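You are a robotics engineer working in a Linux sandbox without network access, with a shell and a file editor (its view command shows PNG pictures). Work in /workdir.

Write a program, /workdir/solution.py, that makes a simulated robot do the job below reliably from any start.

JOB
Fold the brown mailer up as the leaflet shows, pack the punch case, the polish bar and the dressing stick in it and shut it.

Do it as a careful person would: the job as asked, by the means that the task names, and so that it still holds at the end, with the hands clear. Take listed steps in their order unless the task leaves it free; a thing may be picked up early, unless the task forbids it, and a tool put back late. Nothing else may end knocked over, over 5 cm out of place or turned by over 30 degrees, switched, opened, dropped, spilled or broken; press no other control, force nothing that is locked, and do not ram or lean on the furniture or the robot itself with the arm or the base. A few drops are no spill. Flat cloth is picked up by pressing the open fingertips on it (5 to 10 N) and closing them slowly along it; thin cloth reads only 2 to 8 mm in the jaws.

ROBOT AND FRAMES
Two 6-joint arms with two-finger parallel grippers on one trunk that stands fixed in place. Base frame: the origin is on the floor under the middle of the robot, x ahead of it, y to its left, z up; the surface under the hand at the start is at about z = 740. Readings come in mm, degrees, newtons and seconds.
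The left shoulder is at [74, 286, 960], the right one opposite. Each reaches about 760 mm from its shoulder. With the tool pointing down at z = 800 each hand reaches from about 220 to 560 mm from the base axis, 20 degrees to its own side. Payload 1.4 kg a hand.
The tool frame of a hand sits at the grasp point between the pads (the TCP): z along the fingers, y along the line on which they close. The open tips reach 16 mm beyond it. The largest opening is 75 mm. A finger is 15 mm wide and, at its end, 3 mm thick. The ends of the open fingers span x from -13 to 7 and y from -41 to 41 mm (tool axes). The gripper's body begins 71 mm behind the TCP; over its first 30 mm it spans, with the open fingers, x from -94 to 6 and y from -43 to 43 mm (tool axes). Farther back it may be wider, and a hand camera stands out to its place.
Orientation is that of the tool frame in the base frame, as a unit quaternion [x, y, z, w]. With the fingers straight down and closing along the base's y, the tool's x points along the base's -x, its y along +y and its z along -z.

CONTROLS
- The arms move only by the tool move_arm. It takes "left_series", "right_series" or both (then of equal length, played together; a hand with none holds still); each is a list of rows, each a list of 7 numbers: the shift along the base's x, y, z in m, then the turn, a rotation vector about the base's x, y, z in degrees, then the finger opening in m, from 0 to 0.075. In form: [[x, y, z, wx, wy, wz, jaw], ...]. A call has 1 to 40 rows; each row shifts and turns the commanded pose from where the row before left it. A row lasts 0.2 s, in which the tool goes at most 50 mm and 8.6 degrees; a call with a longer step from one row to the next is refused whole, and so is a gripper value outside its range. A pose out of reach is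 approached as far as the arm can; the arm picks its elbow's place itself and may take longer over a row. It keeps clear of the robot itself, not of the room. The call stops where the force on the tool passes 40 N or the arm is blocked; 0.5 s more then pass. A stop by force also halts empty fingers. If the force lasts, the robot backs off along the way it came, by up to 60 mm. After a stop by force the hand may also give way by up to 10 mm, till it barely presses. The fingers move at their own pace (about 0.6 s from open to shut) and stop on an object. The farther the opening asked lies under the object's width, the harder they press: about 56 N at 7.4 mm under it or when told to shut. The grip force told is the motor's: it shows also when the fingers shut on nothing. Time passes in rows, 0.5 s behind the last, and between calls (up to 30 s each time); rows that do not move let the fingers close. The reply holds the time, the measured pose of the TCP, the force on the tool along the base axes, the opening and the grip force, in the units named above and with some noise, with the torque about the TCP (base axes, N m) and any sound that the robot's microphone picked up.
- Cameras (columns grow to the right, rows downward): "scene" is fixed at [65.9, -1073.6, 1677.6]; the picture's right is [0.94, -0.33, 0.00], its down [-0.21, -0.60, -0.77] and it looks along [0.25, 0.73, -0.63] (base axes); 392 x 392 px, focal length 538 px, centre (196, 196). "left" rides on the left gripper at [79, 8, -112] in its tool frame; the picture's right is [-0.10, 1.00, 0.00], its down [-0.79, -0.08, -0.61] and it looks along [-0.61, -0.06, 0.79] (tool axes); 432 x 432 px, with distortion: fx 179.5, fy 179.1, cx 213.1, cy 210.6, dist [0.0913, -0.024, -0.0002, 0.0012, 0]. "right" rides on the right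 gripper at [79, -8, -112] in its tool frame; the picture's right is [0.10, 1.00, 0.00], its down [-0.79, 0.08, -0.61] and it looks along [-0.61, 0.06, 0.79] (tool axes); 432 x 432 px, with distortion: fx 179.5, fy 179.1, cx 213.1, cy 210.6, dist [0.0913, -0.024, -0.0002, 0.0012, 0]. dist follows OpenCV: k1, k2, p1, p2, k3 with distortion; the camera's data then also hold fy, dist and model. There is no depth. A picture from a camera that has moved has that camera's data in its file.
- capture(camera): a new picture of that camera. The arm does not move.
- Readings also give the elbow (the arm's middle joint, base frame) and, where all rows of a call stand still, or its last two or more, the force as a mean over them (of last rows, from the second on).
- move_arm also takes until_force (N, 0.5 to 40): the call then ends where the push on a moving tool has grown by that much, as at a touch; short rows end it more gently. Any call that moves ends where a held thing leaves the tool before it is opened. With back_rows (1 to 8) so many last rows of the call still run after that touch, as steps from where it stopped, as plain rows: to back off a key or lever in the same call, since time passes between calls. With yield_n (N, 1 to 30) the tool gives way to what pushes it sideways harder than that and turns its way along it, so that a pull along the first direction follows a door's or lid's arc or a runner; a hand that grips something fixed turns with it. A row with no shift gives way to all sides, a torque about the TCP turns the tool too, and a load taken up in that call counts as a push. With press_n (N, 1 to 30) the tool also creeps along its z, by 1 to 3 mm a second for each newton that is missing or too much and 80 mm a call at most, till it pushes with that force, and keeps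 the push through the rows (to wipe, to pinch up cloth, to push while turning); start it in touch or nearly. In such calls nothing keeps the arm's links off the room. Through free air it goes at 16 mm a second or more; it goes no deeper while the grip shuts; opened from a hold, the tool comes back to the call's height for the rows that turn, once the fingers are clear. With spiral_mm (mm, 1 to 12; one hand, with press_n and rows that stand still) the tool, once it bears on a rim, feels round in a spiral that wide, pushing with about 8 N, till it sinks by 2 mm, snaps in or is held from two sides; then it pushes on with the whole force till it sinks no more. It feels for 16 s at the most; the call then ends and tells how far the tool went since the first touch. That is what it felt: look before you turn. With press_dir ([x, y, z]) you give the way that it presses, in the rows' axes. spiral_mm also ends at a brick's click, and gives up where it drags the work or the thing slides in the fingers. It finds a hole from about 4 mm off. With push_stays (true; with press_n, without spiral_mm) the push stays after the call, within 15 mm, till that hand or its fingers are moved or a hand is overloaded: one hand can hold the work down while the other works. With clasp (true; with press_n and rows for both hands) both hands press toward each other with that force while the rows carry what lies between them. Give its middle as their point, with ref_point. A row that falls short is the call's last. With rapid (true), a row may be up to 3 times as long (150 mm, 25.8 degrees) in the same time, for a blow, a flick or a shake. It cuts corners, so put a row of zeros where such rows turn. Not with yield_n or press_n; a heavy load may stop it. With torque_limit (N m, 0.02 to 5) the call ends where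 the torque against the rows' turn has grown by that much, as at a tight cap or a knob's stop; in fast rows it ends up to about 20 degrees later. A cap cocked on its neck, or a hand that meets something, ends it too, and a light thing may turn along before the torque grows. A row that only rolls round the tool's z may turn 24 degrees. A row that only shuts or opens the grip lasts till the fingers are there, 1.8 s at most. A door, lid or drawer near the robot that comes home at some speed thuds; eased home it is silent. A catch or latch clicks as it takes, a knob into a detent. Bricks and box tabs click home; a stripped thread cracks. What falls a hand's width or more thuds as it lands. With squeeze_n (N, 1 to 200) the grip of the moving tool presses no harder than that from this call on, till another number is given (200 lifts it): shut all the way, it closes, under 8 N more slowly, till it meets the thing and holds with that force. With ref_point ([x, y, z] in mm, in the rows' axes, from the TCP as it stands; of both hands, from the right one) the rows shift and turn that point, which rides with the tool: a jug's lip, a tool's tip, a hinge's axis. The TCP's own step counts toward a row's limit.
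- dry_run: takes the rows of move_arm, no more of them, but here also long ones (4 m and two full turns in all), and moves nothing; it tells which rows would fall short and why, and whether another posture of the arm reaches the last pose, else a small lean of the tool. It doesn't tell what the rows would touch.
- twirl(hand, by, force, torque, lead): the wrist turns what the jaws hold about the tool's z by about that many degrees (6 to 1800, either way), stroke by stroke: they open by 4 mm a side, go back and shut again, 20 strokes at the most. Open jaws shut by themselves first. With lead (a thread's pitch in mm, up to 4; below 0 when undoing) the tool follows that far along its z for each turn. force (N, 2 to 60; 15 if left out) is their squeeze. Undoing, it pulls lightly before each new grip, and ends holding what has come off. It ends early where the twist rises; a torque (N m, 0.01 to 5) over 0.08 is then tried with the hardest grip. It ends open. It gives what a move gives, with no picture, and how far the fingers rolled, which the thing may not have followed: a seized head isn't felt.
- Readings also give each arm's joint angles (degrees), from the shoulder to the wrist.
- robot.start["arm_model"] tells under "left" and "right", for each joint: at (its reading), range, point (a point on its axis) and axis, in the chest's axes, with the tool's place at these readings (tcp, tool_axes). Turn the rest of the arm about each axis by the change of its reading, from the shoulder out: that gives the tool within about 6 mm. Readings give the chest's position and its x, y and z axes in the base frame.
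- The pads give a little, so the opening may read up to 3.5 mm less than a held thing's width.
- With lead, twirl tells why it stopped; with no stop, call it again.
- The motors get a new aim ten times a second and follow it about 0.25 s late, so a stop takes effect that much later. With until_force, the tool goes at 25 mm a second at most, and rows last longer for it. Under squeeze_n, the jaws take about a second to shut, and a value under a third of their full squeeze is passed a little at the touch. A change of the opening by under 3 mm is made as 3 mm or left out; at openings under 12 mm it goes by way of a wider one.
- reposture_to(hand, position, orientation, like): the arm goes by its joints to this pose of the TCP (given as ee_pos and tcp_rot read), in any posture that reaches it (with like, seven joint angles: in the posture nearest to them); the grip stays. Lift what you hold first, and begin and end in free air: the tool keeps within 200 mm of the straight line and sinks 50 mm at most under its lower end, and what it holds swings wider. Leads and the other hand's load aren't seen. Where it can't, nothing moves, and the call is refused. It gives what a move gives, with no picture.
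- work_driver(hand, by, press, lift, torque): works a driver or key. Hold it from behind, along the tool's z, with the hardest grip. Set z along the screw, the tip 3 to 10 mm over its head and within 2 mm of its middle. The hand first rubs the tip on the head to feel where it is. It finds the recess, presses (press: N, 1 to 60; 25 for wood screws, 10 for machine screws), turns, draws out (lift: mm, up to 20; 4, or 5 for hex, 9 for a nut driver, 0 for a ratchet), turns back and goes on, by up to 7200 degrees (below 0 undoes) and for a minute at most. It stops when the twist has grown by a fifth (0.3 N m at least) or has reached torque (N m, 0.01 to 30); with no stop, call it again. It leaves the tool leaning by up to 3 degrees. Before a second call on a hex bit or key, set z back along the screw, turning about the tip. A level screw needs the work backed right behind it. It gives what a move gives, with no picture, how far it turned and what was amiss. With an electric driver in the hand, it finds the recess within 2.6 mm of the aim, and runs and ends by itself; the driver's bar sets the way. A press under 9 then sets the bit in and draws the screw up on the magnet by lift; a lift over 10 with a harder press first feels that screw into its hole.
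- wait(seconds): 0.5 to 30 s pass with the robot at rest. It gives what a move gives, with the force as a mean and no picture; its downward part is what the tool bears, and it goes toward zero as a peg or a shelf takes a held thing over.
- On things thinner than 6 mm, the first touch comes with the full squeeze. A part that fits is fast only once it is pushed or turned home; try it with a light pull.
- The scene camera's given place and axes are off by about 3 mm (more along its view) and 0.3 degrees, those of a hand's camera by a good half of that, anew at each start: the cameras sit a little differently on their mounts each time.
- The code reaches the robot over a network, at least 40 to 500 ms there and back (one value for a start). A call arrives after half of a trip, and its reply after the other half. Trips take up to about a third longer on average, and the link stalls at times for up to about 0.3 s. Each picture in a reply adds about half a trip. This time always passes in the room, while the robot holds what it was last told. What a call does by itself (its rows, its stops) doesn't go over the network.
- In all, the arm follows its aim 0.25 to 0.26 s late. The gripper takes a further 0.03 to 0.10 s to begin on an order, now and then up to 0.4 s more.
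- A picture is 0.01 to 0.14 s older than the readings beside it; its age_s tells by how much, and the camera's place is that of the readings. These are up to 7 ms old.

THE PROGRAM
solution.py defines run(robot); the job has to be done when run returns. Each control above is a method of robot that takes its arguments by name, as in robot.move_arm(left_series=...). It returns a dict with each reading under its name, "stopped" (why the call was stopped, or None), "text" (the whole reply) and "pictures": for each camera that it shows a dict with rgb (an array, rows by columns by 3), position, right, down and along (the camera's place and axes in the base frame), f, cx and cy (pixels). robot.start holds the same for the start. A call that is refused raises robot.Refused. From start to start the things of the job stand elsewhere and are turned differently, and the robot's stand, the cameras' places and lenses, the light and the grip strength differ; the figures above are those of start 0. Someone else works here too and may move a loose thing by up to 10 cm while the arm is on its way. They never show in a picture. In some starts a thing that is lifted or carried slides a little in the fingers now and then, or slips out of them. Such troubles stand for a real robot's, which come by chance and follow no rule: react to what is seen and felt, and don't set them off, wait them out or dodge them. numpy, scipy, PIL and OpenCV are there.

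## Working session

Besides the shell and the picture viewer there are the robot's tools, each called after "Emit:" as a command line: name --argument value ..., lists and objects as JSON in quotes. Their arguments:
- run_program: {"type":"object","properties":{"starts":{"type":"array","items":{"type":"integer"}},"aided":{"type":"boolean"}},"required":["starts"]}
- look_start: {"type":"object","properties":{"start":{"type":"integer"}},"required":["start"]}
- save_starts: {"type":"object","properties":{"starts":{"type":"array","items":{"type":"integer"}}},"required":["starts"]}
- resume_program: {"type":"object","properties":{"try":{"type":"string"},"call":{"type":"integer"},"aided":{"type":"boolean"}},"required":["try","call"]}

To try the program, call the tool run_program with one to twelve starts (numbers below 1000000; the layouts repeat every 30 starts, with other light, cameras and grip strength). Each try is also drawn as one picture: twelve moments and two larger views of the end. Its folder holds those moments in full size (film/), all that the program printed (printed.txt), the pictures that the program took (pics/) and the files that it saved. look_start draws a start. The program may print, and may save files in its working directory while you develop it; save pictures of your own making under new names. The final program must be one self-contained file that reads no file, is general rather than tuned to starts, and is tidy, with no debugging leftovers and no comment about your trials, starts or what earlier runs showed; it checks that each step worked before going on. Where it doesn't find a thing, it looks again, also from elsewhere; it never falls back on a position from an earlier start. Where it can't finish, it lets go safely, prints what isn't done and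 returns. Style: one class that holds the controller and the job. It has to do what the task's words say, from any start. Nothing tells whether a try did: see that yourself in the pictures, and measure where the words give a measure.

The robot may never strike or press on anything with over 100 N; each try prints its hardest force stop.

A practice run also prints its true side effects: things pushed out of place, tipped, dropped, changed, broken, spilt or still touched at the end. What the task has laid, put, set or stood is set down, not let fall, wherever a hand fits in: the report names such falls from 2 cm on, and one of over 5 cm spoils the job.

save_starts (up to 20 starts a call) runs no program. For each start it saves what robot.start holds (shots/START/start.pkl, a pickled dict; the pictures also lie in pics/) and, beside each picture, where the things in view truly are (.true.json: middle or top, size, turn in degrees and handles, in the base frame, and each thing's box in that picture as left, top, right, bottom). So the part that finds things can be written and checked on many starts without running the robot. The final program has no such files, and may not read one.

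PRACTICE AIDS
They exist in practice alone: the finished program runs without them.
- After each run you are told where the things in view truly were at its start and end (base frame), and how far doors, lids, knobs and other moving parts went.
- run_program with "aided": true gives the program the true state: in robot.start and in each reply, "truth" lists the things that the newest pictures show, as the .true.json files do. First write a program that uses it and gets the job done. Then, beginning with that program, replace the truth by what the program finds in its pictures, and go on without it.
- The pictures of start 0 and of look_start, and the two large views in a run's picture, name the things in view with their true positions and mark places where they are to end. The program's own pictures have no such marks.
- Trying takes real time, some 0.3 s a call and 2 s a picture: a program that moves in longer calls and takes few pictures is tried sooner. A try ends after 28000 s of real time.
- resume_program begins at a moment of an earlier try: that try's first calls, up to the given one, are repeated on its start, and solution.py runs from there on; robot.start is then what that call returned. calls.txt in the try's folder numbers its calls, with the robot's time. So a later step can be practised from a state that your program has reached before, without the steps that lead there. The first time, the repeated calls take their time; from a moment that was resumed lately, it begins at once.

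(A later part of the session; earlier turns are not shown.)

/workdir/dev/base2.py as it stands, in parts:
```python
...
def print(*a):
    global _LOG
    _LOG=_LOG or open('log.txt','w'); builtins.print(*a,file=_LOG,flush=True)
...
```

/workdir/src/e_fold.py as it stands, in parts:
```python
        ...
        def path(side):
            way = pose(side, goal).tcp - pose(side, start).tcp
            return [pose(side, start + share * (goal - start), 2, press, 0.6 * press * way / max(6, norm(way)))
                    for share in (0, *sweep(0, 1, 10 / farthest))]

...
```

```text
truly, at the end (base frame, mm): brown mailer left wall top middle [390.0, 97.0, 815.0], turned to 90.2 degrees (shut 90.0, open 0.0); brown mailer right wall top middle [389.0, -93.0, 815.0], turned to 89.0 degrees (shut 90.0, open 0.0); brown mailer left outer wall middle [390.0, 101.0, 778.0], turned to 89.6 degrees (shut 90.0, open 0.0); brown mailer left lid wing middle [391.0, 90.0, 785.0], turned to 89.3 degrees (shut 90.0, open 0.0); brown mailer right outer wall middle [389.0, -96.0, 778.0], turned to 89.6 degrees (shut 90.0, open 0.0); brown mailer right lid wing middle [391.0, -85.0, 785.0], turned to 89.2 degrees (shut 90.0, open 0.0); brown mailer left inner wall middle [390.0, 94.0, 779.0], turned to 89.3 degrees (shut 90.0, open 0.0); brown mailer right inner wall middle [389.0, -89.0, 779.0], turned to 90.4 degrees (shut 90.0, open 0.0); brown mailer lid middle [390.0, 2.0, 812.0], turned to 91.3 degrees (shut 90.0, open 0.0); brown mailer front wall middle [330.0, 2.0, 778.0], turned to 89.3 degrees (shut 90.0, open 0.0); brown mailer tuck flap middle [333.0, 2.0, 777.0], turned to 88.4 degrees (shut 90.0, open 0.0); brown mailer back wall middle [448.0, 2.0, 778.0], turned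 to 91.0 degrees (shut 90.0, open 0.0); scrap tray middle [495.0, -470.0, 755.0], turned -88.0 degrees
truly, parts that move: brown mailer left front ear turns from 90 (shut) to 0 (open) degrees: -0 at the start, -20.9 to 166.1 on the way, 89.5 at the end; brown mailer front wall turns from 90 (shut) to 0 (open) degrees: -0 at the start, -0 to 146.9 on the way, 89.3 at the end; brown mailer left outer wall turns from 90 (shut) to 0 (open) degrees: -0 at the start, -0.1 to 90.3 on the way, 89.6 at the end; brown mailer left wall top turns from 90 (shut) to 0 (open) degrees: 0 at the start, -1.4 to 90.6 on the way, 90.2 at the end; brown mailer left inner wall turns from 90 (shut) to 0 (open) degrees: 0 at the start, 0 to 102 on the way, 89.3 at the end; brown mailer right front ear turns from 90 (shut) to 0 (open) degrees: -0 at the start, -20.9 to 165.9 on the way, 89.5 at the end; brown mailer left back ear turns from 90 (shut) to 0 (open) degrees: 0 at the start, -36.1 to 165.7 on the way, 89.5 at the end; brown mailer back wall turns from 90 (shut) to 0 (open) degrees: -0 at the start, -0.1 to 148.7 on the way, 91 at the end
The mailer is folded up, packed and shut.

start 108: the program ran to its end; ended at 1240 s after 659 calls; force stops 0; side effects: none; picture: runs/129_start108/film.png
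truly, at the start (base frame, mm): brown mailer middle [293.0, 83.0, 741.0], turned -104.0 degrees; punch case middle [486.0, 291.0, 748.0], turned -154.0 degrees; brown mailer inside top [296.0, 82.0, 743.0], turned -104.0 degrees; polish bar middle [556.0, -172.0, 748.0], turned -152.0 degrees; dressing stick middle [358.0, -248.0, 748.0], turned -141.0 degrees; brown mailer right back ear middle [354.0, -58.0, 741.0], turned to 0.0 degrees (shut 90.0, open 0.0); brown mailer right wall top middle [249.0, -86.0, 741.0], turned to 0.0 degrees (shut 90.0, open 0.0); brown mailer right inner wall middle [240.0, -124.0, 741.0], turned to 0.0 degrees (shut 90.0, open 0.0); brown mailer right outer wall middle [259.0, -48.0, 741.0], turned to -0.0 degrees (shut 90.0, open 0.0); brown mailer right lid wing middle [448.0, -75.0, 741.0], turned to 0.0 degrees (shut 90.0, open 0.0); brown mailer back wall middle [385.0, 59.0, 741.0], turned to -0.0 degrees (shut 90.0, open 0.0); brown mailer right front ear middle [171.0, -11.0, 741.0], turned to -0.0 degrees (shut 90.0, open 0.0); brown mailer left outer wall middle [326.0, 214.0, 741.0], turned to -0.0 degrees (shut 90.0, open 0.0); brown mailer left front ear middle [231.0, 224.0, 741.0], turned to -0.0 degrees (shut 90.0, open 0.0); brown mailer left wall top middle [336.0, 252.0, 741.0], turned to 0.0 degrees (shut 90.0, open 0.0); brown mailer front wall middle [200.0, 107.0, 741.0], turned to -0.0 degrees (shut 90.0, open 0.0)
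truly, at the end (base frame, mm): brown mailer right wall top middle [394.0, -102.0, 815.0], turned to 90.1 degrees (shut 90.0, open 0.0); brown mailer left wall top middle [395.0, 88.0, 815.0], turned to 89.8 degrees (shut 90.0, open 0.0); brown mailer right outer wall middle [394.0, -105.0, 778.0], turned to 89.6 degrees (shut 90.0, open 0.0); brown mailer right lid wing middle [396.0, -94.0, 785.0], turned to 89.4 degrees (shut 90.0, open 0.0); brown mailer right inner wall middle [394.0, -98.0, 779.0], turned to 89.4 degrees (shut 90.0, open 0.0); brown mailer left outer wall middle [395.0, 92.0, 778.0], turned to 89.6 degrees (shut 90.0, open 0.0); brown mailer left lid wing middle [396.0, 80.0, 785.0], turned to 89.2 degrees (shut 90.0, open 0.0); brown mailer left inner wall middle [395.0, 85.0, 779.0], turned to 89.6 degrees (shut 90.0, open 0.0); brown mailer lid middle [395.0, -7.0, 812.0], turned to 91.3 degrees (shut 90.0, open 0.0); brown mailer front wall middle [335.0, -7.0, 778.0], turned to 89.3 degrees (shut 90.0, open 0.0); brown mailer tuck flap middle [338.0, -7.0, 777.0], turned to 88.4 degrees (shut 90.0, open 0.0); brown mailer back wall middle [453.0, -7.0, 778.0], turned to 91.0 degrees (shut 90.0, open 0.0); scrap tray middle [395.0, -470.0, 755.0], turned -88.0 degrees; leaflet middle [780.0, 106.0, 873.0], turned -84.0 degrees
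truly, parts that move: brown mailer right back ear turns from 90 (shut) to 0 (open) degrees: 0 at the start, -36.5 to 164.2 on the way, 89.5 at the end; brown mailer right wall top turns from 90 (shut) to 0 (open) degrees: 0 at the start, -1.5 to 91 on the way, 90.1 at the end; brown mailer right inner wall turns from 90 (shut) to 0 (open) degrees: 0 at the start, 0 to 102.2 on the way, 89.4 at the end; brown mailer right outer wall turns from 90 (shut) to 0 (open) degrees: -0 at the start, -0.1 to 90.3 on the way, 89.6 at the end; brown mailer right lid wing turns from 90 (shut) to 0 (open) degrees: 0 at the start, 0 to 169.5 on the way, 89.4 at the end; brown mailer back wall turns from 90 (shut) to 0 (open) degrees: -0 at the start, -0.1 to 148.3 on the way, 91 at the end; brown mailer right front ear turns from 90 (shut) to 0 (open) degrees: -0 at the start, -20.9 to 165 on the way, 89.5 at the end; brown mailer left outer wall turns from 90 (shut) to 0 (open) degrees: -0 at the start, -0.1 to 90.3 on the way, 89.6 at the end
The mailer is folded up, packed and shut.

start 100: the program ran to its end; ended at 1318 s after 618 calls; force stops 0; side effects: none; picture: runs/129_start100/film.png
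truly, at the start (base frame, mm): brown mailer middle [312.0, -49.0, 741.0], turned -79.0 degrees; punch case middle [455.0, 396.0, 748.0], turned -89.0 degrees; brown mailer inside top [316.0, -48.0, 743.0], turned -79.0 degrees; polish bar middle [376.0, -361.0, 748.0], turned 173.0 degrees; dressing stick middle [474.0, -239.0, 748.0], turned 98.0 degrees; brown mailer right wall top middle [344.0, -220.0, 741.0], turned to 0.0 degrees (shut 90.0, open 0.0); brown mailer left outer wall middle [287.0, 84.0, 741.0], turned to -0.0 degrees (shut 90.0, open 0.0); brown mailer right inner wall middle [351.0, -259.0, 741.0], turned to 0.0 degrees (shut 90.0, open 0.0); brown mailer right outer wall middle [336.0, -181.0, 741.0], turned to -0.0 degrees (shut 90.0, open 0.0); brown mailer left wall top middle [279.0, 123.0, 741.0], turned to 0.0 degrees (shut 90.0, open 0.0); brown mailer left front ear middle [197.0, 53.0, 741.0], turned to -0.0 degrees (shut 90.0, open 0.0); brown mailer right back ear middle [426.0, -151.0, 741.0], turned to 0.0 degrees (shut 90.0, open 0.0); brown mailer left inner wall middle [272.0, 162.0, 741.0], turned to 0.0 degrees (shut 90.0, open 0.0); brown mailer left back ear middle [382.0, 88.0, 741.0], turned to 0.0 degrees (shut 90.0, open 0.0); brown mailer right front ear middle [241.0, -185.0, 741.0], turned to -0.0 degrees (shut 90.0, open 0.0); brown mailer front wall middle [218.0, -66.0, 741.0], turned to -0.0 degrees (shut 90.0, open 0.0)
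truly, at the end (base frame, mm): brown mailer left wall top middle [391.0, 99.0, 814.0], turned to 90.6 degrees (shut 90.0, open 0.0); brown mailer right wall top middle [381.0, -91.0, 815.0], turned to 88.9 degrees (shut 90.0, open 0.0); brown mailer left outer wall middle [391.0, 102.0, 778.0], turned to 89.6 degrees (shut 90.0, open 0.0); brown mailer left lid wing middle [392.0, 91.0, 785.0], turned to 90.2 degrees (shut 90.0, open 0.0); brown mailer left inner wall middle [391.0, 95.0, 778.0], turned to 88.9 degrees (shut 90.0, open 0.0); brown mailer right outer wall middle [381.0, -95.0, 778.0], turned to 89.6 degrees (shut 90.0, open 0.0); brown mailer right lid wing middle [383.0, -83.0, 785.0], turned to 90.0 degrees (shut 90.0, open 0.0); brown mailer right inner wall middle [381.0, -87.0, 779.0], turned to 90.6 degrees (shut 90.0, open 0.0); brown mailer lid middle [386.0, 4.0, 812.0], turned to 91.3 degrees (shut 90.0, open 0.0); brown mailer front wall middle [327.0, 7.0, 778.0], turned to 89.3 degrees (shut 90.0, open 0.0); brown mailer tuck flap middle [330.0, 7.0, 777.0], turned to 88.4 degrees (shut 90.0, open 0.0); brown mailer back wall middle [444.0, 1.0, 778.0], turned to 91.0 degrees (shut 90.0, open 0.0); scrap tray middle [345.0, -520.0, 755.0], turned -88.0 degrees; leaflet middle [741.0, 30.0, 873.0], turned -92.0 degrees
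truly, parts that move: brown mailer right wall top turns from 90 (shut) to 0 (open) degrees: 0 at the start, -1.2 to 90.8 on the way, 88.9 at the end; brown mailer left outer wall turns from 90 (shut) to 0 (open) degrees: -0 at the start, -0.2 to 90 on the way, 89.6 at the end; brown mailer right inner wall turns from 90 (shut) to 0 (open) degrees: 0 at the start, 0 to 111.4 on the way, 90.6 at the end; brown mailer right outer wall turns from 90 (shut) to 0 (open) degrees: -0 at the start, -0.1 to 90.3 on the way, 89.6 at the end; brown mailer left wall top turns from 90 (shut) to 0 (open) degrees: 0 at the start, -1.3 to 91 on the way, 90.6 at the end; brown mailer left front ear turns from 90 (shut) to 0 (open) degrees: -0 at the start, -21.3 to 162.9 on the way, 89.5 at the end; brown mailer right back ear turns from 90 (shut) to 0 (open) degrees: 0 at the start, -26.4 to 167.5 on the way, 89.5 at the end; brown mailer left inner wall turns from 90 (shut) to 0 (open) degrees: 0 at the start, 0 to 101.8 on the way, 88.9 at the end
The mailer is folded up, packed and shut.

start 105: the program ran to its end; ended at 1539 s after 800 calls; force stops 0; side effects: none; picture: runs/129_start105/film.png
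truly, at the start (base frame, mm): brown mailer middle [276.0, 70.0, 741.0], turned -91.0 degrees; punch case middle [366.0, 441.0, 748.0], turned -148.0 degrees; brown mailer inside top [280.0, 70.0, 743.0], turned -91.0 degrees; polish bar middle [592.0, -110.0, 748.0], turned -80.0 degrees; dressing stick middle [388.0, -251.0, 748.0], turned -145.0 degrees; brown mailer left outer wall middle [279.0, 205.0, 741.0], turned to -0.0 degrees (shut 90.0, open 0.0); brown mailer left wall top middle [279.0, 245.0, 741.0], turned to 0.0 degrees (shut 90.0, open 0.0); brown mailer left back ear middle [373.0, 190.0, 741.0], turned to 0.0 degrees (shut 90.0, open 0.0); brown mailer left inner wall middle [280.0, 284.0, 741.0], turned to 0.0 degrees (shut 90.0, open 0.0); brown mailer right outer wall middle [274.0, -65.0, 741.0], turned to -0.0 degrees (shut 90.0, open 0.0); brown mailer right wall top middle [273.0, -104.0, 741.0], turned to 0.0 degrees (shut 90.0, open 0.0); brown mailer right inner wall middle [272.0, -144.0, 741.0], turned to 0.0 degrees (shut 90.0, open 0.0); brown mailer right front ear middle [180.0, -49.0, 741.0], turned to -0.0 degrees (shut 90.0, open 0.0); brown mailer left front ear middle [184.0, 194.0, 741.0], turned to -0.0 degrees (shut 90.0, open 0.0); brown mailer right back ear middle [368.0, -53.0, 741.0], turned to 0.0 degrees (shut 90.0, open 0.0); brown mailer left lid wing middle [468.0, 181.0, 741.0], turned to 0.0 degrees (shut 90.0, open 0.0)
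truly, at the end (base frame, mm): brown mailer right wall top middle [388.0, -98.0, 815.0], turned to 89.5 degrees (shut 90.0, open 0.0); brown mailer left wall top middle [386.0, 92.0, 815.0], turned to 89.0 degrees (shut 90.0, open 0.0); brown mailer left outer wall middle [386.0, 96.0, 778.0], turned to 89.6 degrees (shut 90.0, open 0.0); brown mailer right outer wall middle [388.0, -101.0, 778.0], turned to 89.6 degrees (shut 90.0, open 0.0); brown mailer left lid wing middle [387.0, 85.0, 785.0], turned to 89.2 degrees (shut 90.0, open 0.0); brown mailer right lid wing middle [390.0, -90.0, 785.0], turned to 89.6 degrees (shut 90.0, open 0.0); brown mailer left inner wall middle [386.0, 88.0, 779.0], turned to 90.5 degrees (shut 90.0, open 0.0); brown mailer right inner wall middle [388.0, -94.0, 779.0], turned to 89.9 degrees (shut 90.0, open 0.0); brown mailer lid middle [387.0, -3.0, 812.0], turned to 91.3 degrees (shut 90.0, open 0.0); brown mailer front wall middle [328.0, -4.0, 778.0], turned to 89.3 degrees (shut 90.0, open 0.0); brown mailer tuck flap middle [331.0, -4.0, 777.0], turned to 88.4 degrees (shut 90.0, open 0.0); brown mailer back wall middle [445.0, -2.0, 778.0], turned to 91.0 degrees (shut 90.0, open 0.0); scrap tray middle [395.0, -420.0, 755.0], turned -88.0 degrees; leaflet middle [789.0, 157.0, 873.0], turned -90.0 degrees; new grindstone middle [415.0, -610.0, 821.0], turned -90.0 degrees; steel flange middle [415.0, -610.0, 804.0], turned -90.0 degrees
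truly, parts that move: brown mailer left outer wall turns from 90 (shut) to 0 (open) degrees: -0 at the start, -0.1 to 90.1 on the way, 89.6 at the end; brown mailer left wall top turns from 90 (shut) to 0 (open) degrees: 0 at the start, -1.4 to 90.5 on the way, 89 at the end; brown mailer left back ear turns from 90 (shut) to 0 (open) degrees: 0 at the start, -11.6 to 166.4 on the way, 89.5 at the end; brown mailer left inner wall turns from 90 (shut) to 0 (open) degrees: 0 at the start, 0 to 109.7 on the way, 90.5 at the end; brown mailer right outer wall turns from 90 (shut) to 0 (open) degrees: -0 at the start, -0.1 to 90.4 on the way, 89.6 at the end; brown mailer right wall top turns from 90 (shut) to 0 (open) degrees: 0 at the start, -0.9 to 91.3 on the way, 89.5 at the end; brown mailer right inner wall turns from 90 (shut) to 0 (open) degrees: 0 at the start, 0 to 115.7 on the way, 89.9 at the end; brown mailer right front ear turns from 90 (shut) to 0 (open) degrees: -0 at the start, -23.2 to 166.7 on the way, 89.5 at the end
The mailer is folded up, packed and shut.

start 109: the program ran to its end; ended at 1256 s after 628 calls; force stops 0; side effects: none; picture: runs/129_start109/film.png
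truly, at the start (base frame, mm): brown mailer middle [307.0, 64.0, 741.0], turned -106.0 degrees; punch case middle [495.0, 399.0, 748.0], turned -177.0 degrees; brown mailer inside top [311.0, 63.0, 743.0], turned -106.0 degrees; polish bar middle [509.0, -232.0, 748.0], turned 3.0 degrees; dressing stick middle [550.0, -365.0, 748.0], turned 161.0 degrees; brown mailer left outer wall middle [344.0, 194.0, 741.0], turned to -0.0 degrees (shut 90.0, open 0.0); brown mailer front wall middle [216.0, 90.0, 741.0], turned to -0.0 degrees (shut 90.0, open 0.0); brown mailer left front ear middle [250.0, 206.0, 741.0], turned to -0.0 degrees (shut 90.0, open 0.0); brown mailer back wall middle [399.0, 38.0, 741.0], turned to -0.0 degrees (shut 90.0, open 0.0); brown mailer right inner wall middle [249.0, -142.0, 741.0], turned to 0.0 degrees (shut 90.0, open 0.0); brown mailer right wall top middle [260.0, -104.0, 741.0], turned to 0.0 degrees (shut 90.0, open 0.0); brown mailer left wall top middle [355.0, 232.0, 741.0], turned to 0.0 degrees (shut 90.0, open 0.0); brown mailer left back ear middle [431.0, 155.0, 741.0], turned to 0.0 degrees (shut 90.0, open 0.0); brown mailer right outer wall middle [271.0, -66.0, 741.0], turned to -0.0 degrees (shut 90.0, open 0.0); brown mailer right back ear middle [365.0, -78.0, 741.0], turned to 0.0 degrees (shut 90.0, open 0.0); brown mailer left inner wall middle [365.0, 270.0, 741.0], turned to 0.0 degrees (shut 90.0, open 0.0)
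truly, at the end (base frame, mm): brown mailer left wall top middle [371.0, 98.0, 815.0], turned to 89.3 degrees (shut 90.0, open 0.0); brown mailer right wall top middle [371.0, -92.0, 815.0], turned to 89.8 degrees (shut 90.0, open 0.0); brown mailer left outer wall middle [371.0, 102.0, 778.0], turned to 89.6 degrees (shut 90.0, open 0.0); brown mailer left lid wing middle [372.0, 90.0, 785.0], turned to 90.2 degrees (shut 90.0, open 0.0); brown mailer left inner wall middle [371.0, 94.0, 779.0], turned to 90.1 degrees (shut 90.0, open 0.0); brown mailer right outer wall middle [371.0, -96.0, 778.0], turned to 89.6 degrees (shut 90.0, open 0.0); brown mailer right lid wing middle [373.0, -84.0, 785.0], turned to 90.0 degrees (shut 90.0, open 0.0); brown mailer right inner wall middle [371.0, -88.0, 779.0], turned to 89.7 degrees (shut 90.0, open 0.0); brown mailer lid middle [371.0, 3.0, 812.0], turned to 91.5 degrees (shut 90.0, open 0.0); brown mailer front wall middle [311.0, 3.0, 778.0], turned to 89.3 degrees (shut 90.0, open 0.0); brown mailer tuck flap middle [315.0, 3.0, 777.0], turned to 88.2 degrees (shut 90.0, open 0.0); brown mailer back wall middle [429.0, 3.0, 778.0], turned to 90.8 degrees (shut 90.0, open 0.0); scrap tray middle [395.0, -470.0, 755.0], turned -88.0 degrees; leaflet middle [787.0, 117.0, 873.0], turned -90.0 degrees
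truly, parts that move: brown mailer left outer wall turns from 90 (shut) to 0 (open) degrees: -0 at the start, -0.1 to 90.3 on the way, 89.6 at the end; brown mailer front wall turns from 90 (shut) to 0 (open) degrees: -0 at the start, -0 to 148 on the way, 89.3 at the end; brown mailer left front ear turns from 90 (shut) to 0 (open) degrees: -0 at the start, -23.6 to 164 on the way, 89.5 at the end; brown mailer back wall turns from 90 (shut) to 0 (open) degrees: -0 at the start, -0.1 to 147.9 on the way, 90.8 at the end; brown mailer right inner wall turns from 90 (shut) to 0 (open) degrees: 0 at the start, -0.1 to 110.1 on the way, 89.7 at the end; brown mailer right wall top turns from 90 (shut) to 0 (open) degrees: 0 at the start, -1.4 to 91.2 on the way, 89.8 at the end; brown mailer left wall top turns from 90 (shut) to 0 (open) degrees: 0 at the start, -1.6 to 90.4 on the way, 89.3 at the end; brown mailer left back ear turns from 90 (shut) to 0 (open) degrees: 0 at the start, -10.5 to 169.4 on the way, 89.5 at the end
The mailer is folded up, packed and shut.
```

```bash
cd /workdir && cp solution.py bak/solution_129.py; ls runs/129_start105 runs/129_start105/pics | head -20; ls runs/129_start105/pics | wc -l; ls runs/129_start105/pics | tail -12; sed -n '100,104p' runs/129_start105/calls.txt | cut -c1-250; grep -c -i -E "thud|left the tool" runs/129*/calls.txt
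```

```text
runs/129_start105:
calls.txt
film
film.png
pics
printed.txt
solution.py

runs/129_start105/pics:
000_left.json
000_left.png
000_right.json
000_right.png
000_scene.json
000_scene.png
002_left.json
002_left.png
003_right.json
003_right.png
006_left.json
476
852_left.json
852_left.png
853_right.json
853_right.png
855_left.json
855_left.png
856_right.json
856_right.png
858_left.json
858_left.png
859_right.json
859_right.png
100 174.2 s move_arm
101 176.1 s move_arm
102 177.8 s move_arm
103 179.2 s move_arm
104 182.9 s move_arm
runs/129_start100/calls.txt:0
runs/129_start101/calls.txt:0
runs/129_start104/calls.txt:0
runs/129_start105/calls.txt:0
runs/129_start107/calls.txt:0
runs/129_start108/calls.txt:0
runs/129_start109/calls.txt:0
runs/129_start110/calls.txt:0
runs/129_start111/calls.txt:0
runs/129_start112/calls.txt:0
```

View /workdir/runs/129_start105/film.png

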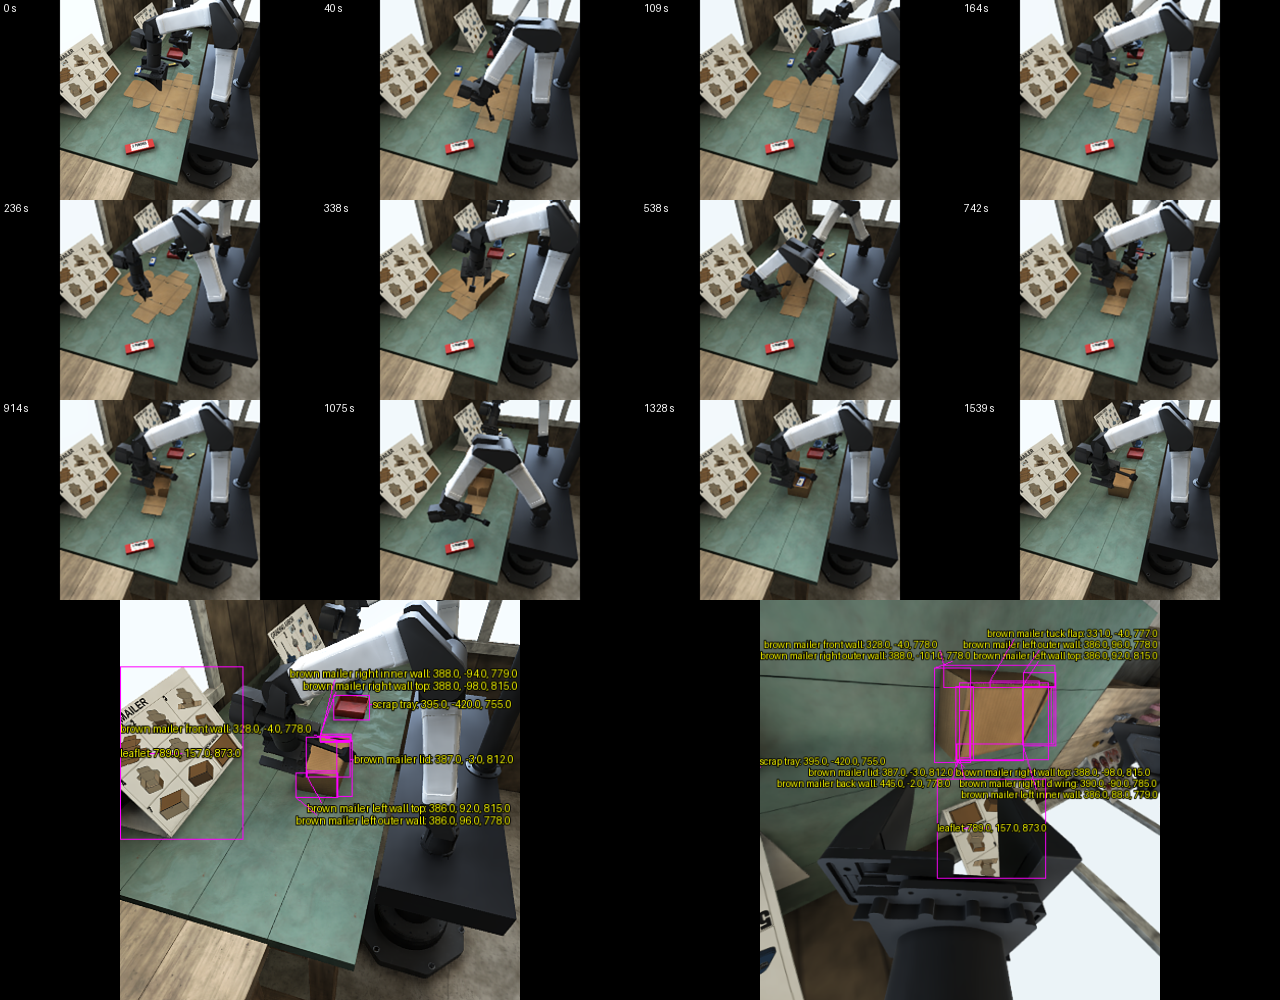

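```bash
cd /workdir && cat > v/inbox.py <<'E'
import glob,sys,os,numpy as np,cv2
out=[]
for r in sorted(glob.glob(f'/workdir/runs/{sys.argv[1]}*')):
    f=sorted(glob.glob(r+'/pics/*_left.png'),key=lambda s:int(os.path.basename(s).split('_')[0]))
    im=cv2.imread(f[-5])[20:240,110:330]; im=cv2.resize(im,None,fx=1.4,fy=1.4); cv2.putText(im,r.split('start')[1],(5,25),0,0.8,(0,255,255),2); out.append(im)
while len(out)%5: out.append(out[0]*0)
cv2.imwrite('/tmp/a.png',np.vstack([np.hstack(out[i:i+5]) for i in range(0,len(out),5)]))
E
python3 v/inbox.py 129; cat > v/steps.py <<'E'
# number of calls of each step, from the looks in calls.txt
import glob,sys,re
for r in sorted(glob.glob(f'/workdir/runs/{sys.argv[1]}*')):
    s=''.join('c' if 'capture' in l else 'm' for l in open(r+'/calls.txt') if re.match(r'\d',l))
    print(r[14:],[len(x)+10 for x in re.split('mmccmccmcc(?!mcc)',s[47:])])
E
python3 v/steps.py 129
```

```text
129_start100 [22, 24, 16, 16, 20, 24, 16, 27, 16, 25, 26, 18, 18, 18, 40, 36, 21, 21, 29, 27, 26, 21, 20, 22, 22, 10]
129_start101 [24, 24, 16, 16, 18, 24, 16, 25, 16, 25, 28, 18, 18, 20, 18, 39, 35, 21, 21, 28, 26, 28, 22, 20, 24, 23, 10]
129_start104 [22, 23, 22, 16, 18, 16, 24, 16, 25, 16, 26, 25, 18, 18, 18, 18, 39, 36, 22, 23, 26, 27, 25, 23, 20, 24, 22, 10]
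129_start105 [22, 25, 21, 16, 16, 19, 25, 16, 17, 26, 16, 26, 26, 18, 18, 21, 18, 71, 18, 16, 16, 34, 36, 22, 23, 28, 27, 29, 20, 21, 22, 24, 10]
129_start107 [21, 20, 16, 18, 24, 16, 25, 16, 25, 25, 18, 18, 18, 18, 39, 36, 16, 21, 21, 19, 28, 26, 25, 23, 20, 22, 22, 10]
129_start108 [23, 19, 21, 27, 16, 18, 24, 16, 17, 25, 16, 26, 25, 18, 18, 18, 39, 35, 21, 21, 27, 28, 27, 22, 20, 23, 22, 10]
129_start109 [25, 17, 16, 18, 26, 16, 25, 16, 30, 27, 18, 18, 21, 18, 40, 36, 24, 22, 27, 28, 26, 20, 20, 24, 23, 10]
129_start110 [23, 19, 24, 16, 16, 18, 24, 16, 17, 25, 16, 29, 27, 18, 20, 18, 38, 36, 22, 21, 26, 26, 26, 21, 21, 23, 22, 10]
129_start111 [23, 21, 23, 16, 21, 26, 16, 27, 16, 27, 29, 18, 18, 21, 18, 39, 37, 24, 21, 29, 27, 25, 23, 22, 23, 22, 10]
129_start112 [21, 21, 16, 18, 25, 16, 25, 16, 26, 27, 18, 20, 18, 39, 37, 23, 22, 27, 28, 28, 21, 21, 22, 22, 10]
```

View /tmp/a.png

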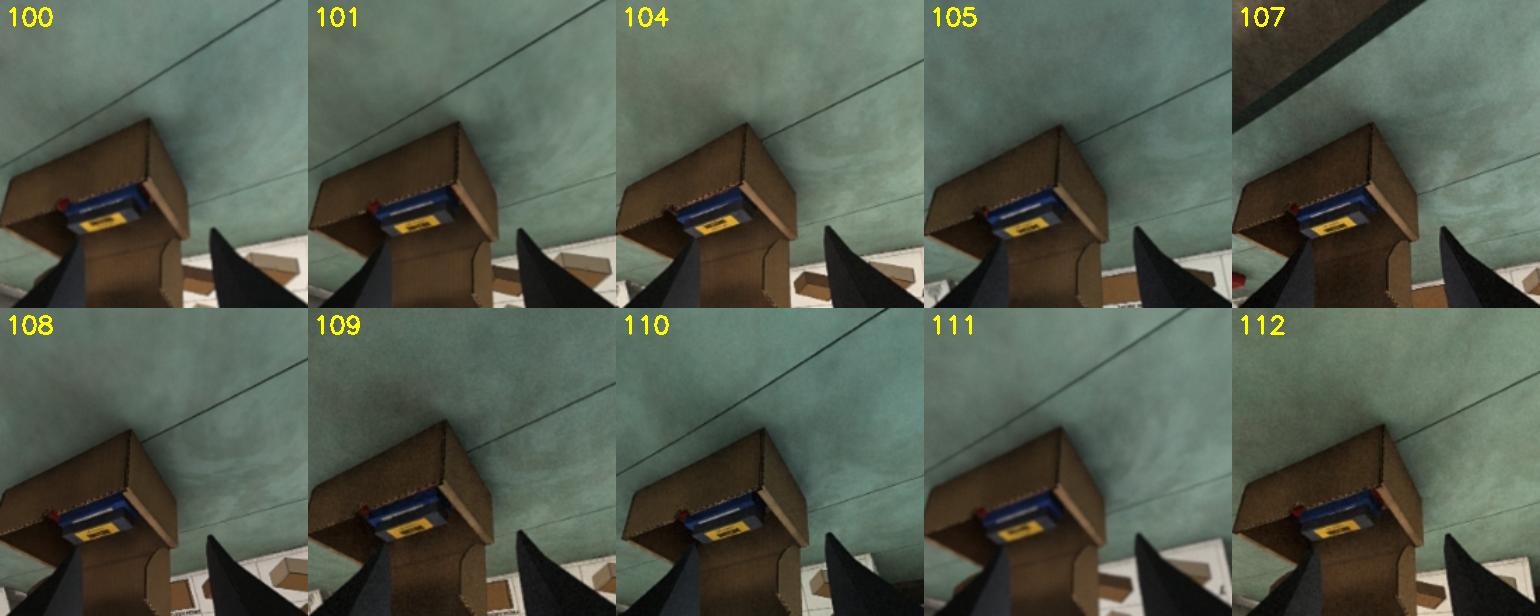

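```bash
cd /workdir && python3 - <<'E'
import glob,os,numpy as np,cv2,re
r='/workdir/runs/129_start105'
s=''.join('c' if 'capture' in l else 'm' for l in open(r+'/calls.txt') if re.match(r'\d',l))
L=[len(x)+10 for x in re.split('mmccmccmcc(?!mcc)',s[47:])]; print(47+np.cumsum(L))
F={h:sorted(glob.glob(r+f'/pics/*_{h}.png'),key=lambda s:int(os.path.basename(s).split('_')[0])) for h in ('left','right')}
ends=47+np.cumsum(L)
rows=[]
for e in ends[[16,17,20]]:
    row=[]
    for h in F:
        k=s[:e].count('c')
        # pictures in order of capture
    allp=sorted([f for h in F for f in F[h]],key=lambda s:int(os.path.basename(s).split('_')[0]))[2:]
    row=[cv2.imread(f)[20:280,70:370] for f in allp[k-6:k-2]]
    rows.append(np.hstack(row))
cv2.imwrite('/tmp/a.png',cv2.resize(np.vstack(rows),None,fx=1.2,fy=1.2))
E
```

```text
[ 69  94 115 131 147 166 191 207 224 250 266 292 318 336 354 375 393 464
 482 498 514 548 584 606 629 657 684 713 733 754 776 800 810]
```

View /tmp/a.png

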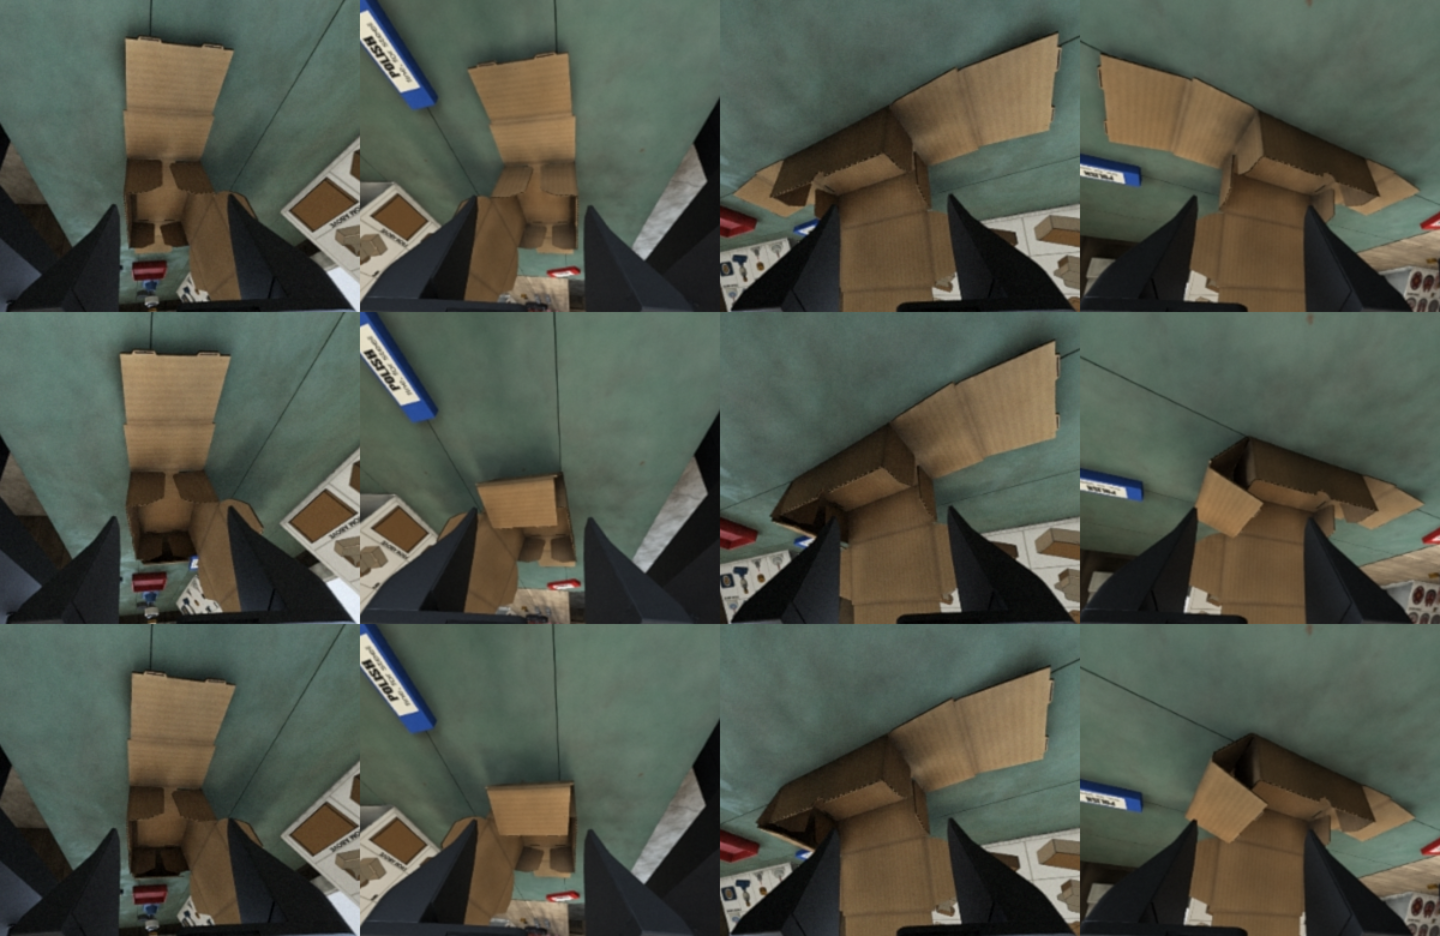

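```bash
cd /workdir && md5sum solution.py bak/solution_129.py && wc -l solution.py && python3 -m py_compile solution.py && echo compiles && grep -nE "open\(|truth|pickle|imwrite|imread|np\.load|np\.save|\.save\(" solution.py; grep -nE "^class |^def " solution.py; ls; ls -d */ | head -30
```

```text
f4cadfddc6685f94f1e8e79016f899f4  solution.py
f4cadfddc6685f94f1e8e79016f899f4  bak/solution_129.py
1700 solution.py
compiles
28:def rot(vector):
32:def rot_vector(matrix):
36:def rx(angle):
40:def ry(angle):
44:def rz(angle):
48:def sin(angle):
52:def cos(angle):
56:def bearing(x, y):
60:def norm(vectors):
64:def unit(vectors):
68:def sweep(start, end, step):
109:def arm_foot(side):
113:def arm_chain(side, q):
128:def tool_at(side, q):
132:def joints_for(side, tcp, axes):
146:def sag(side, q):
155:def true_tool(side, q, error):
162:def true_camera(shot, error):
168:def hand_pose(point, turn=EYE, jaw=None, spot=TIP, force=ZERO, moment=ZERO):
175:def posture(side, x, y, z, back, out, yaw, jaw=0):
180:def drawn_back(pose, distance):
184:def lifted(pose, height):
195:def draw_blank():
244:def wall_moment(angle):
248:def lid_moment(angle):
252:def tuck_moment(angle):
257:def mailer_frame(place):
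261:def panel_frames(place, angles):
276:def placed(frames, panels, points):
281:def lineage(name):
286:def rim_samples(outline, step):
297:def draw_stencil():
313:def first_hit(eye, points, frames):
330:def tints(rgb):
337:def make_view(picture, eye, axes):
350:def paint(view, colour):
359:def project(view, points):
370:def sample(image, pixels):
375:def visible_edges(view, frames, chosen=slice(None)):
399:def profile(view, edges, offsets):
407:def find_edges(view, edges, reach):
433:def edge_system(view, frames, nudged, reach, sharp_only=False):
448:def robust_step(rows, misses, weight, scale, doubt, strayed):
458:def fit_camera(view, place):
469:def fit_mailer(views, place, angles, doubts, reaches=(10, 6, 4, 3)):
489:def agreement(views, place, angles, chosen=slice(None)):
504:def scan_creases(views, place, angles, names):
514:def track_mailer(views, place, angles, unsure, fixed):
524:def outline_found(views, place, angles):
535:def search_place(views, place, angles, reach, swing):
563:def fit_arms(sightings, errors, place):
595:def on_map(outlines, margin=0):
604:def footprint(place, names=tuple(PANELS)):
609:def pack_outline(size, place):
614:def map_floor(views, place):
624:def find_pack(view, floor, colour, size):
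657:class Packer:
1699:def run(robot):
__pycache__
bak
dev
dv
kin0.py
lc.sh
lc2.sh
lg.sh
mk.sh
mont.py
mv.sh
pics
res.sh
runs
shots
sm.sh
solution.py
src
start0
v
__pycache__/
bak/
dev/
dv/
pics/
runs/
shots/
src/
start0/
v/
```

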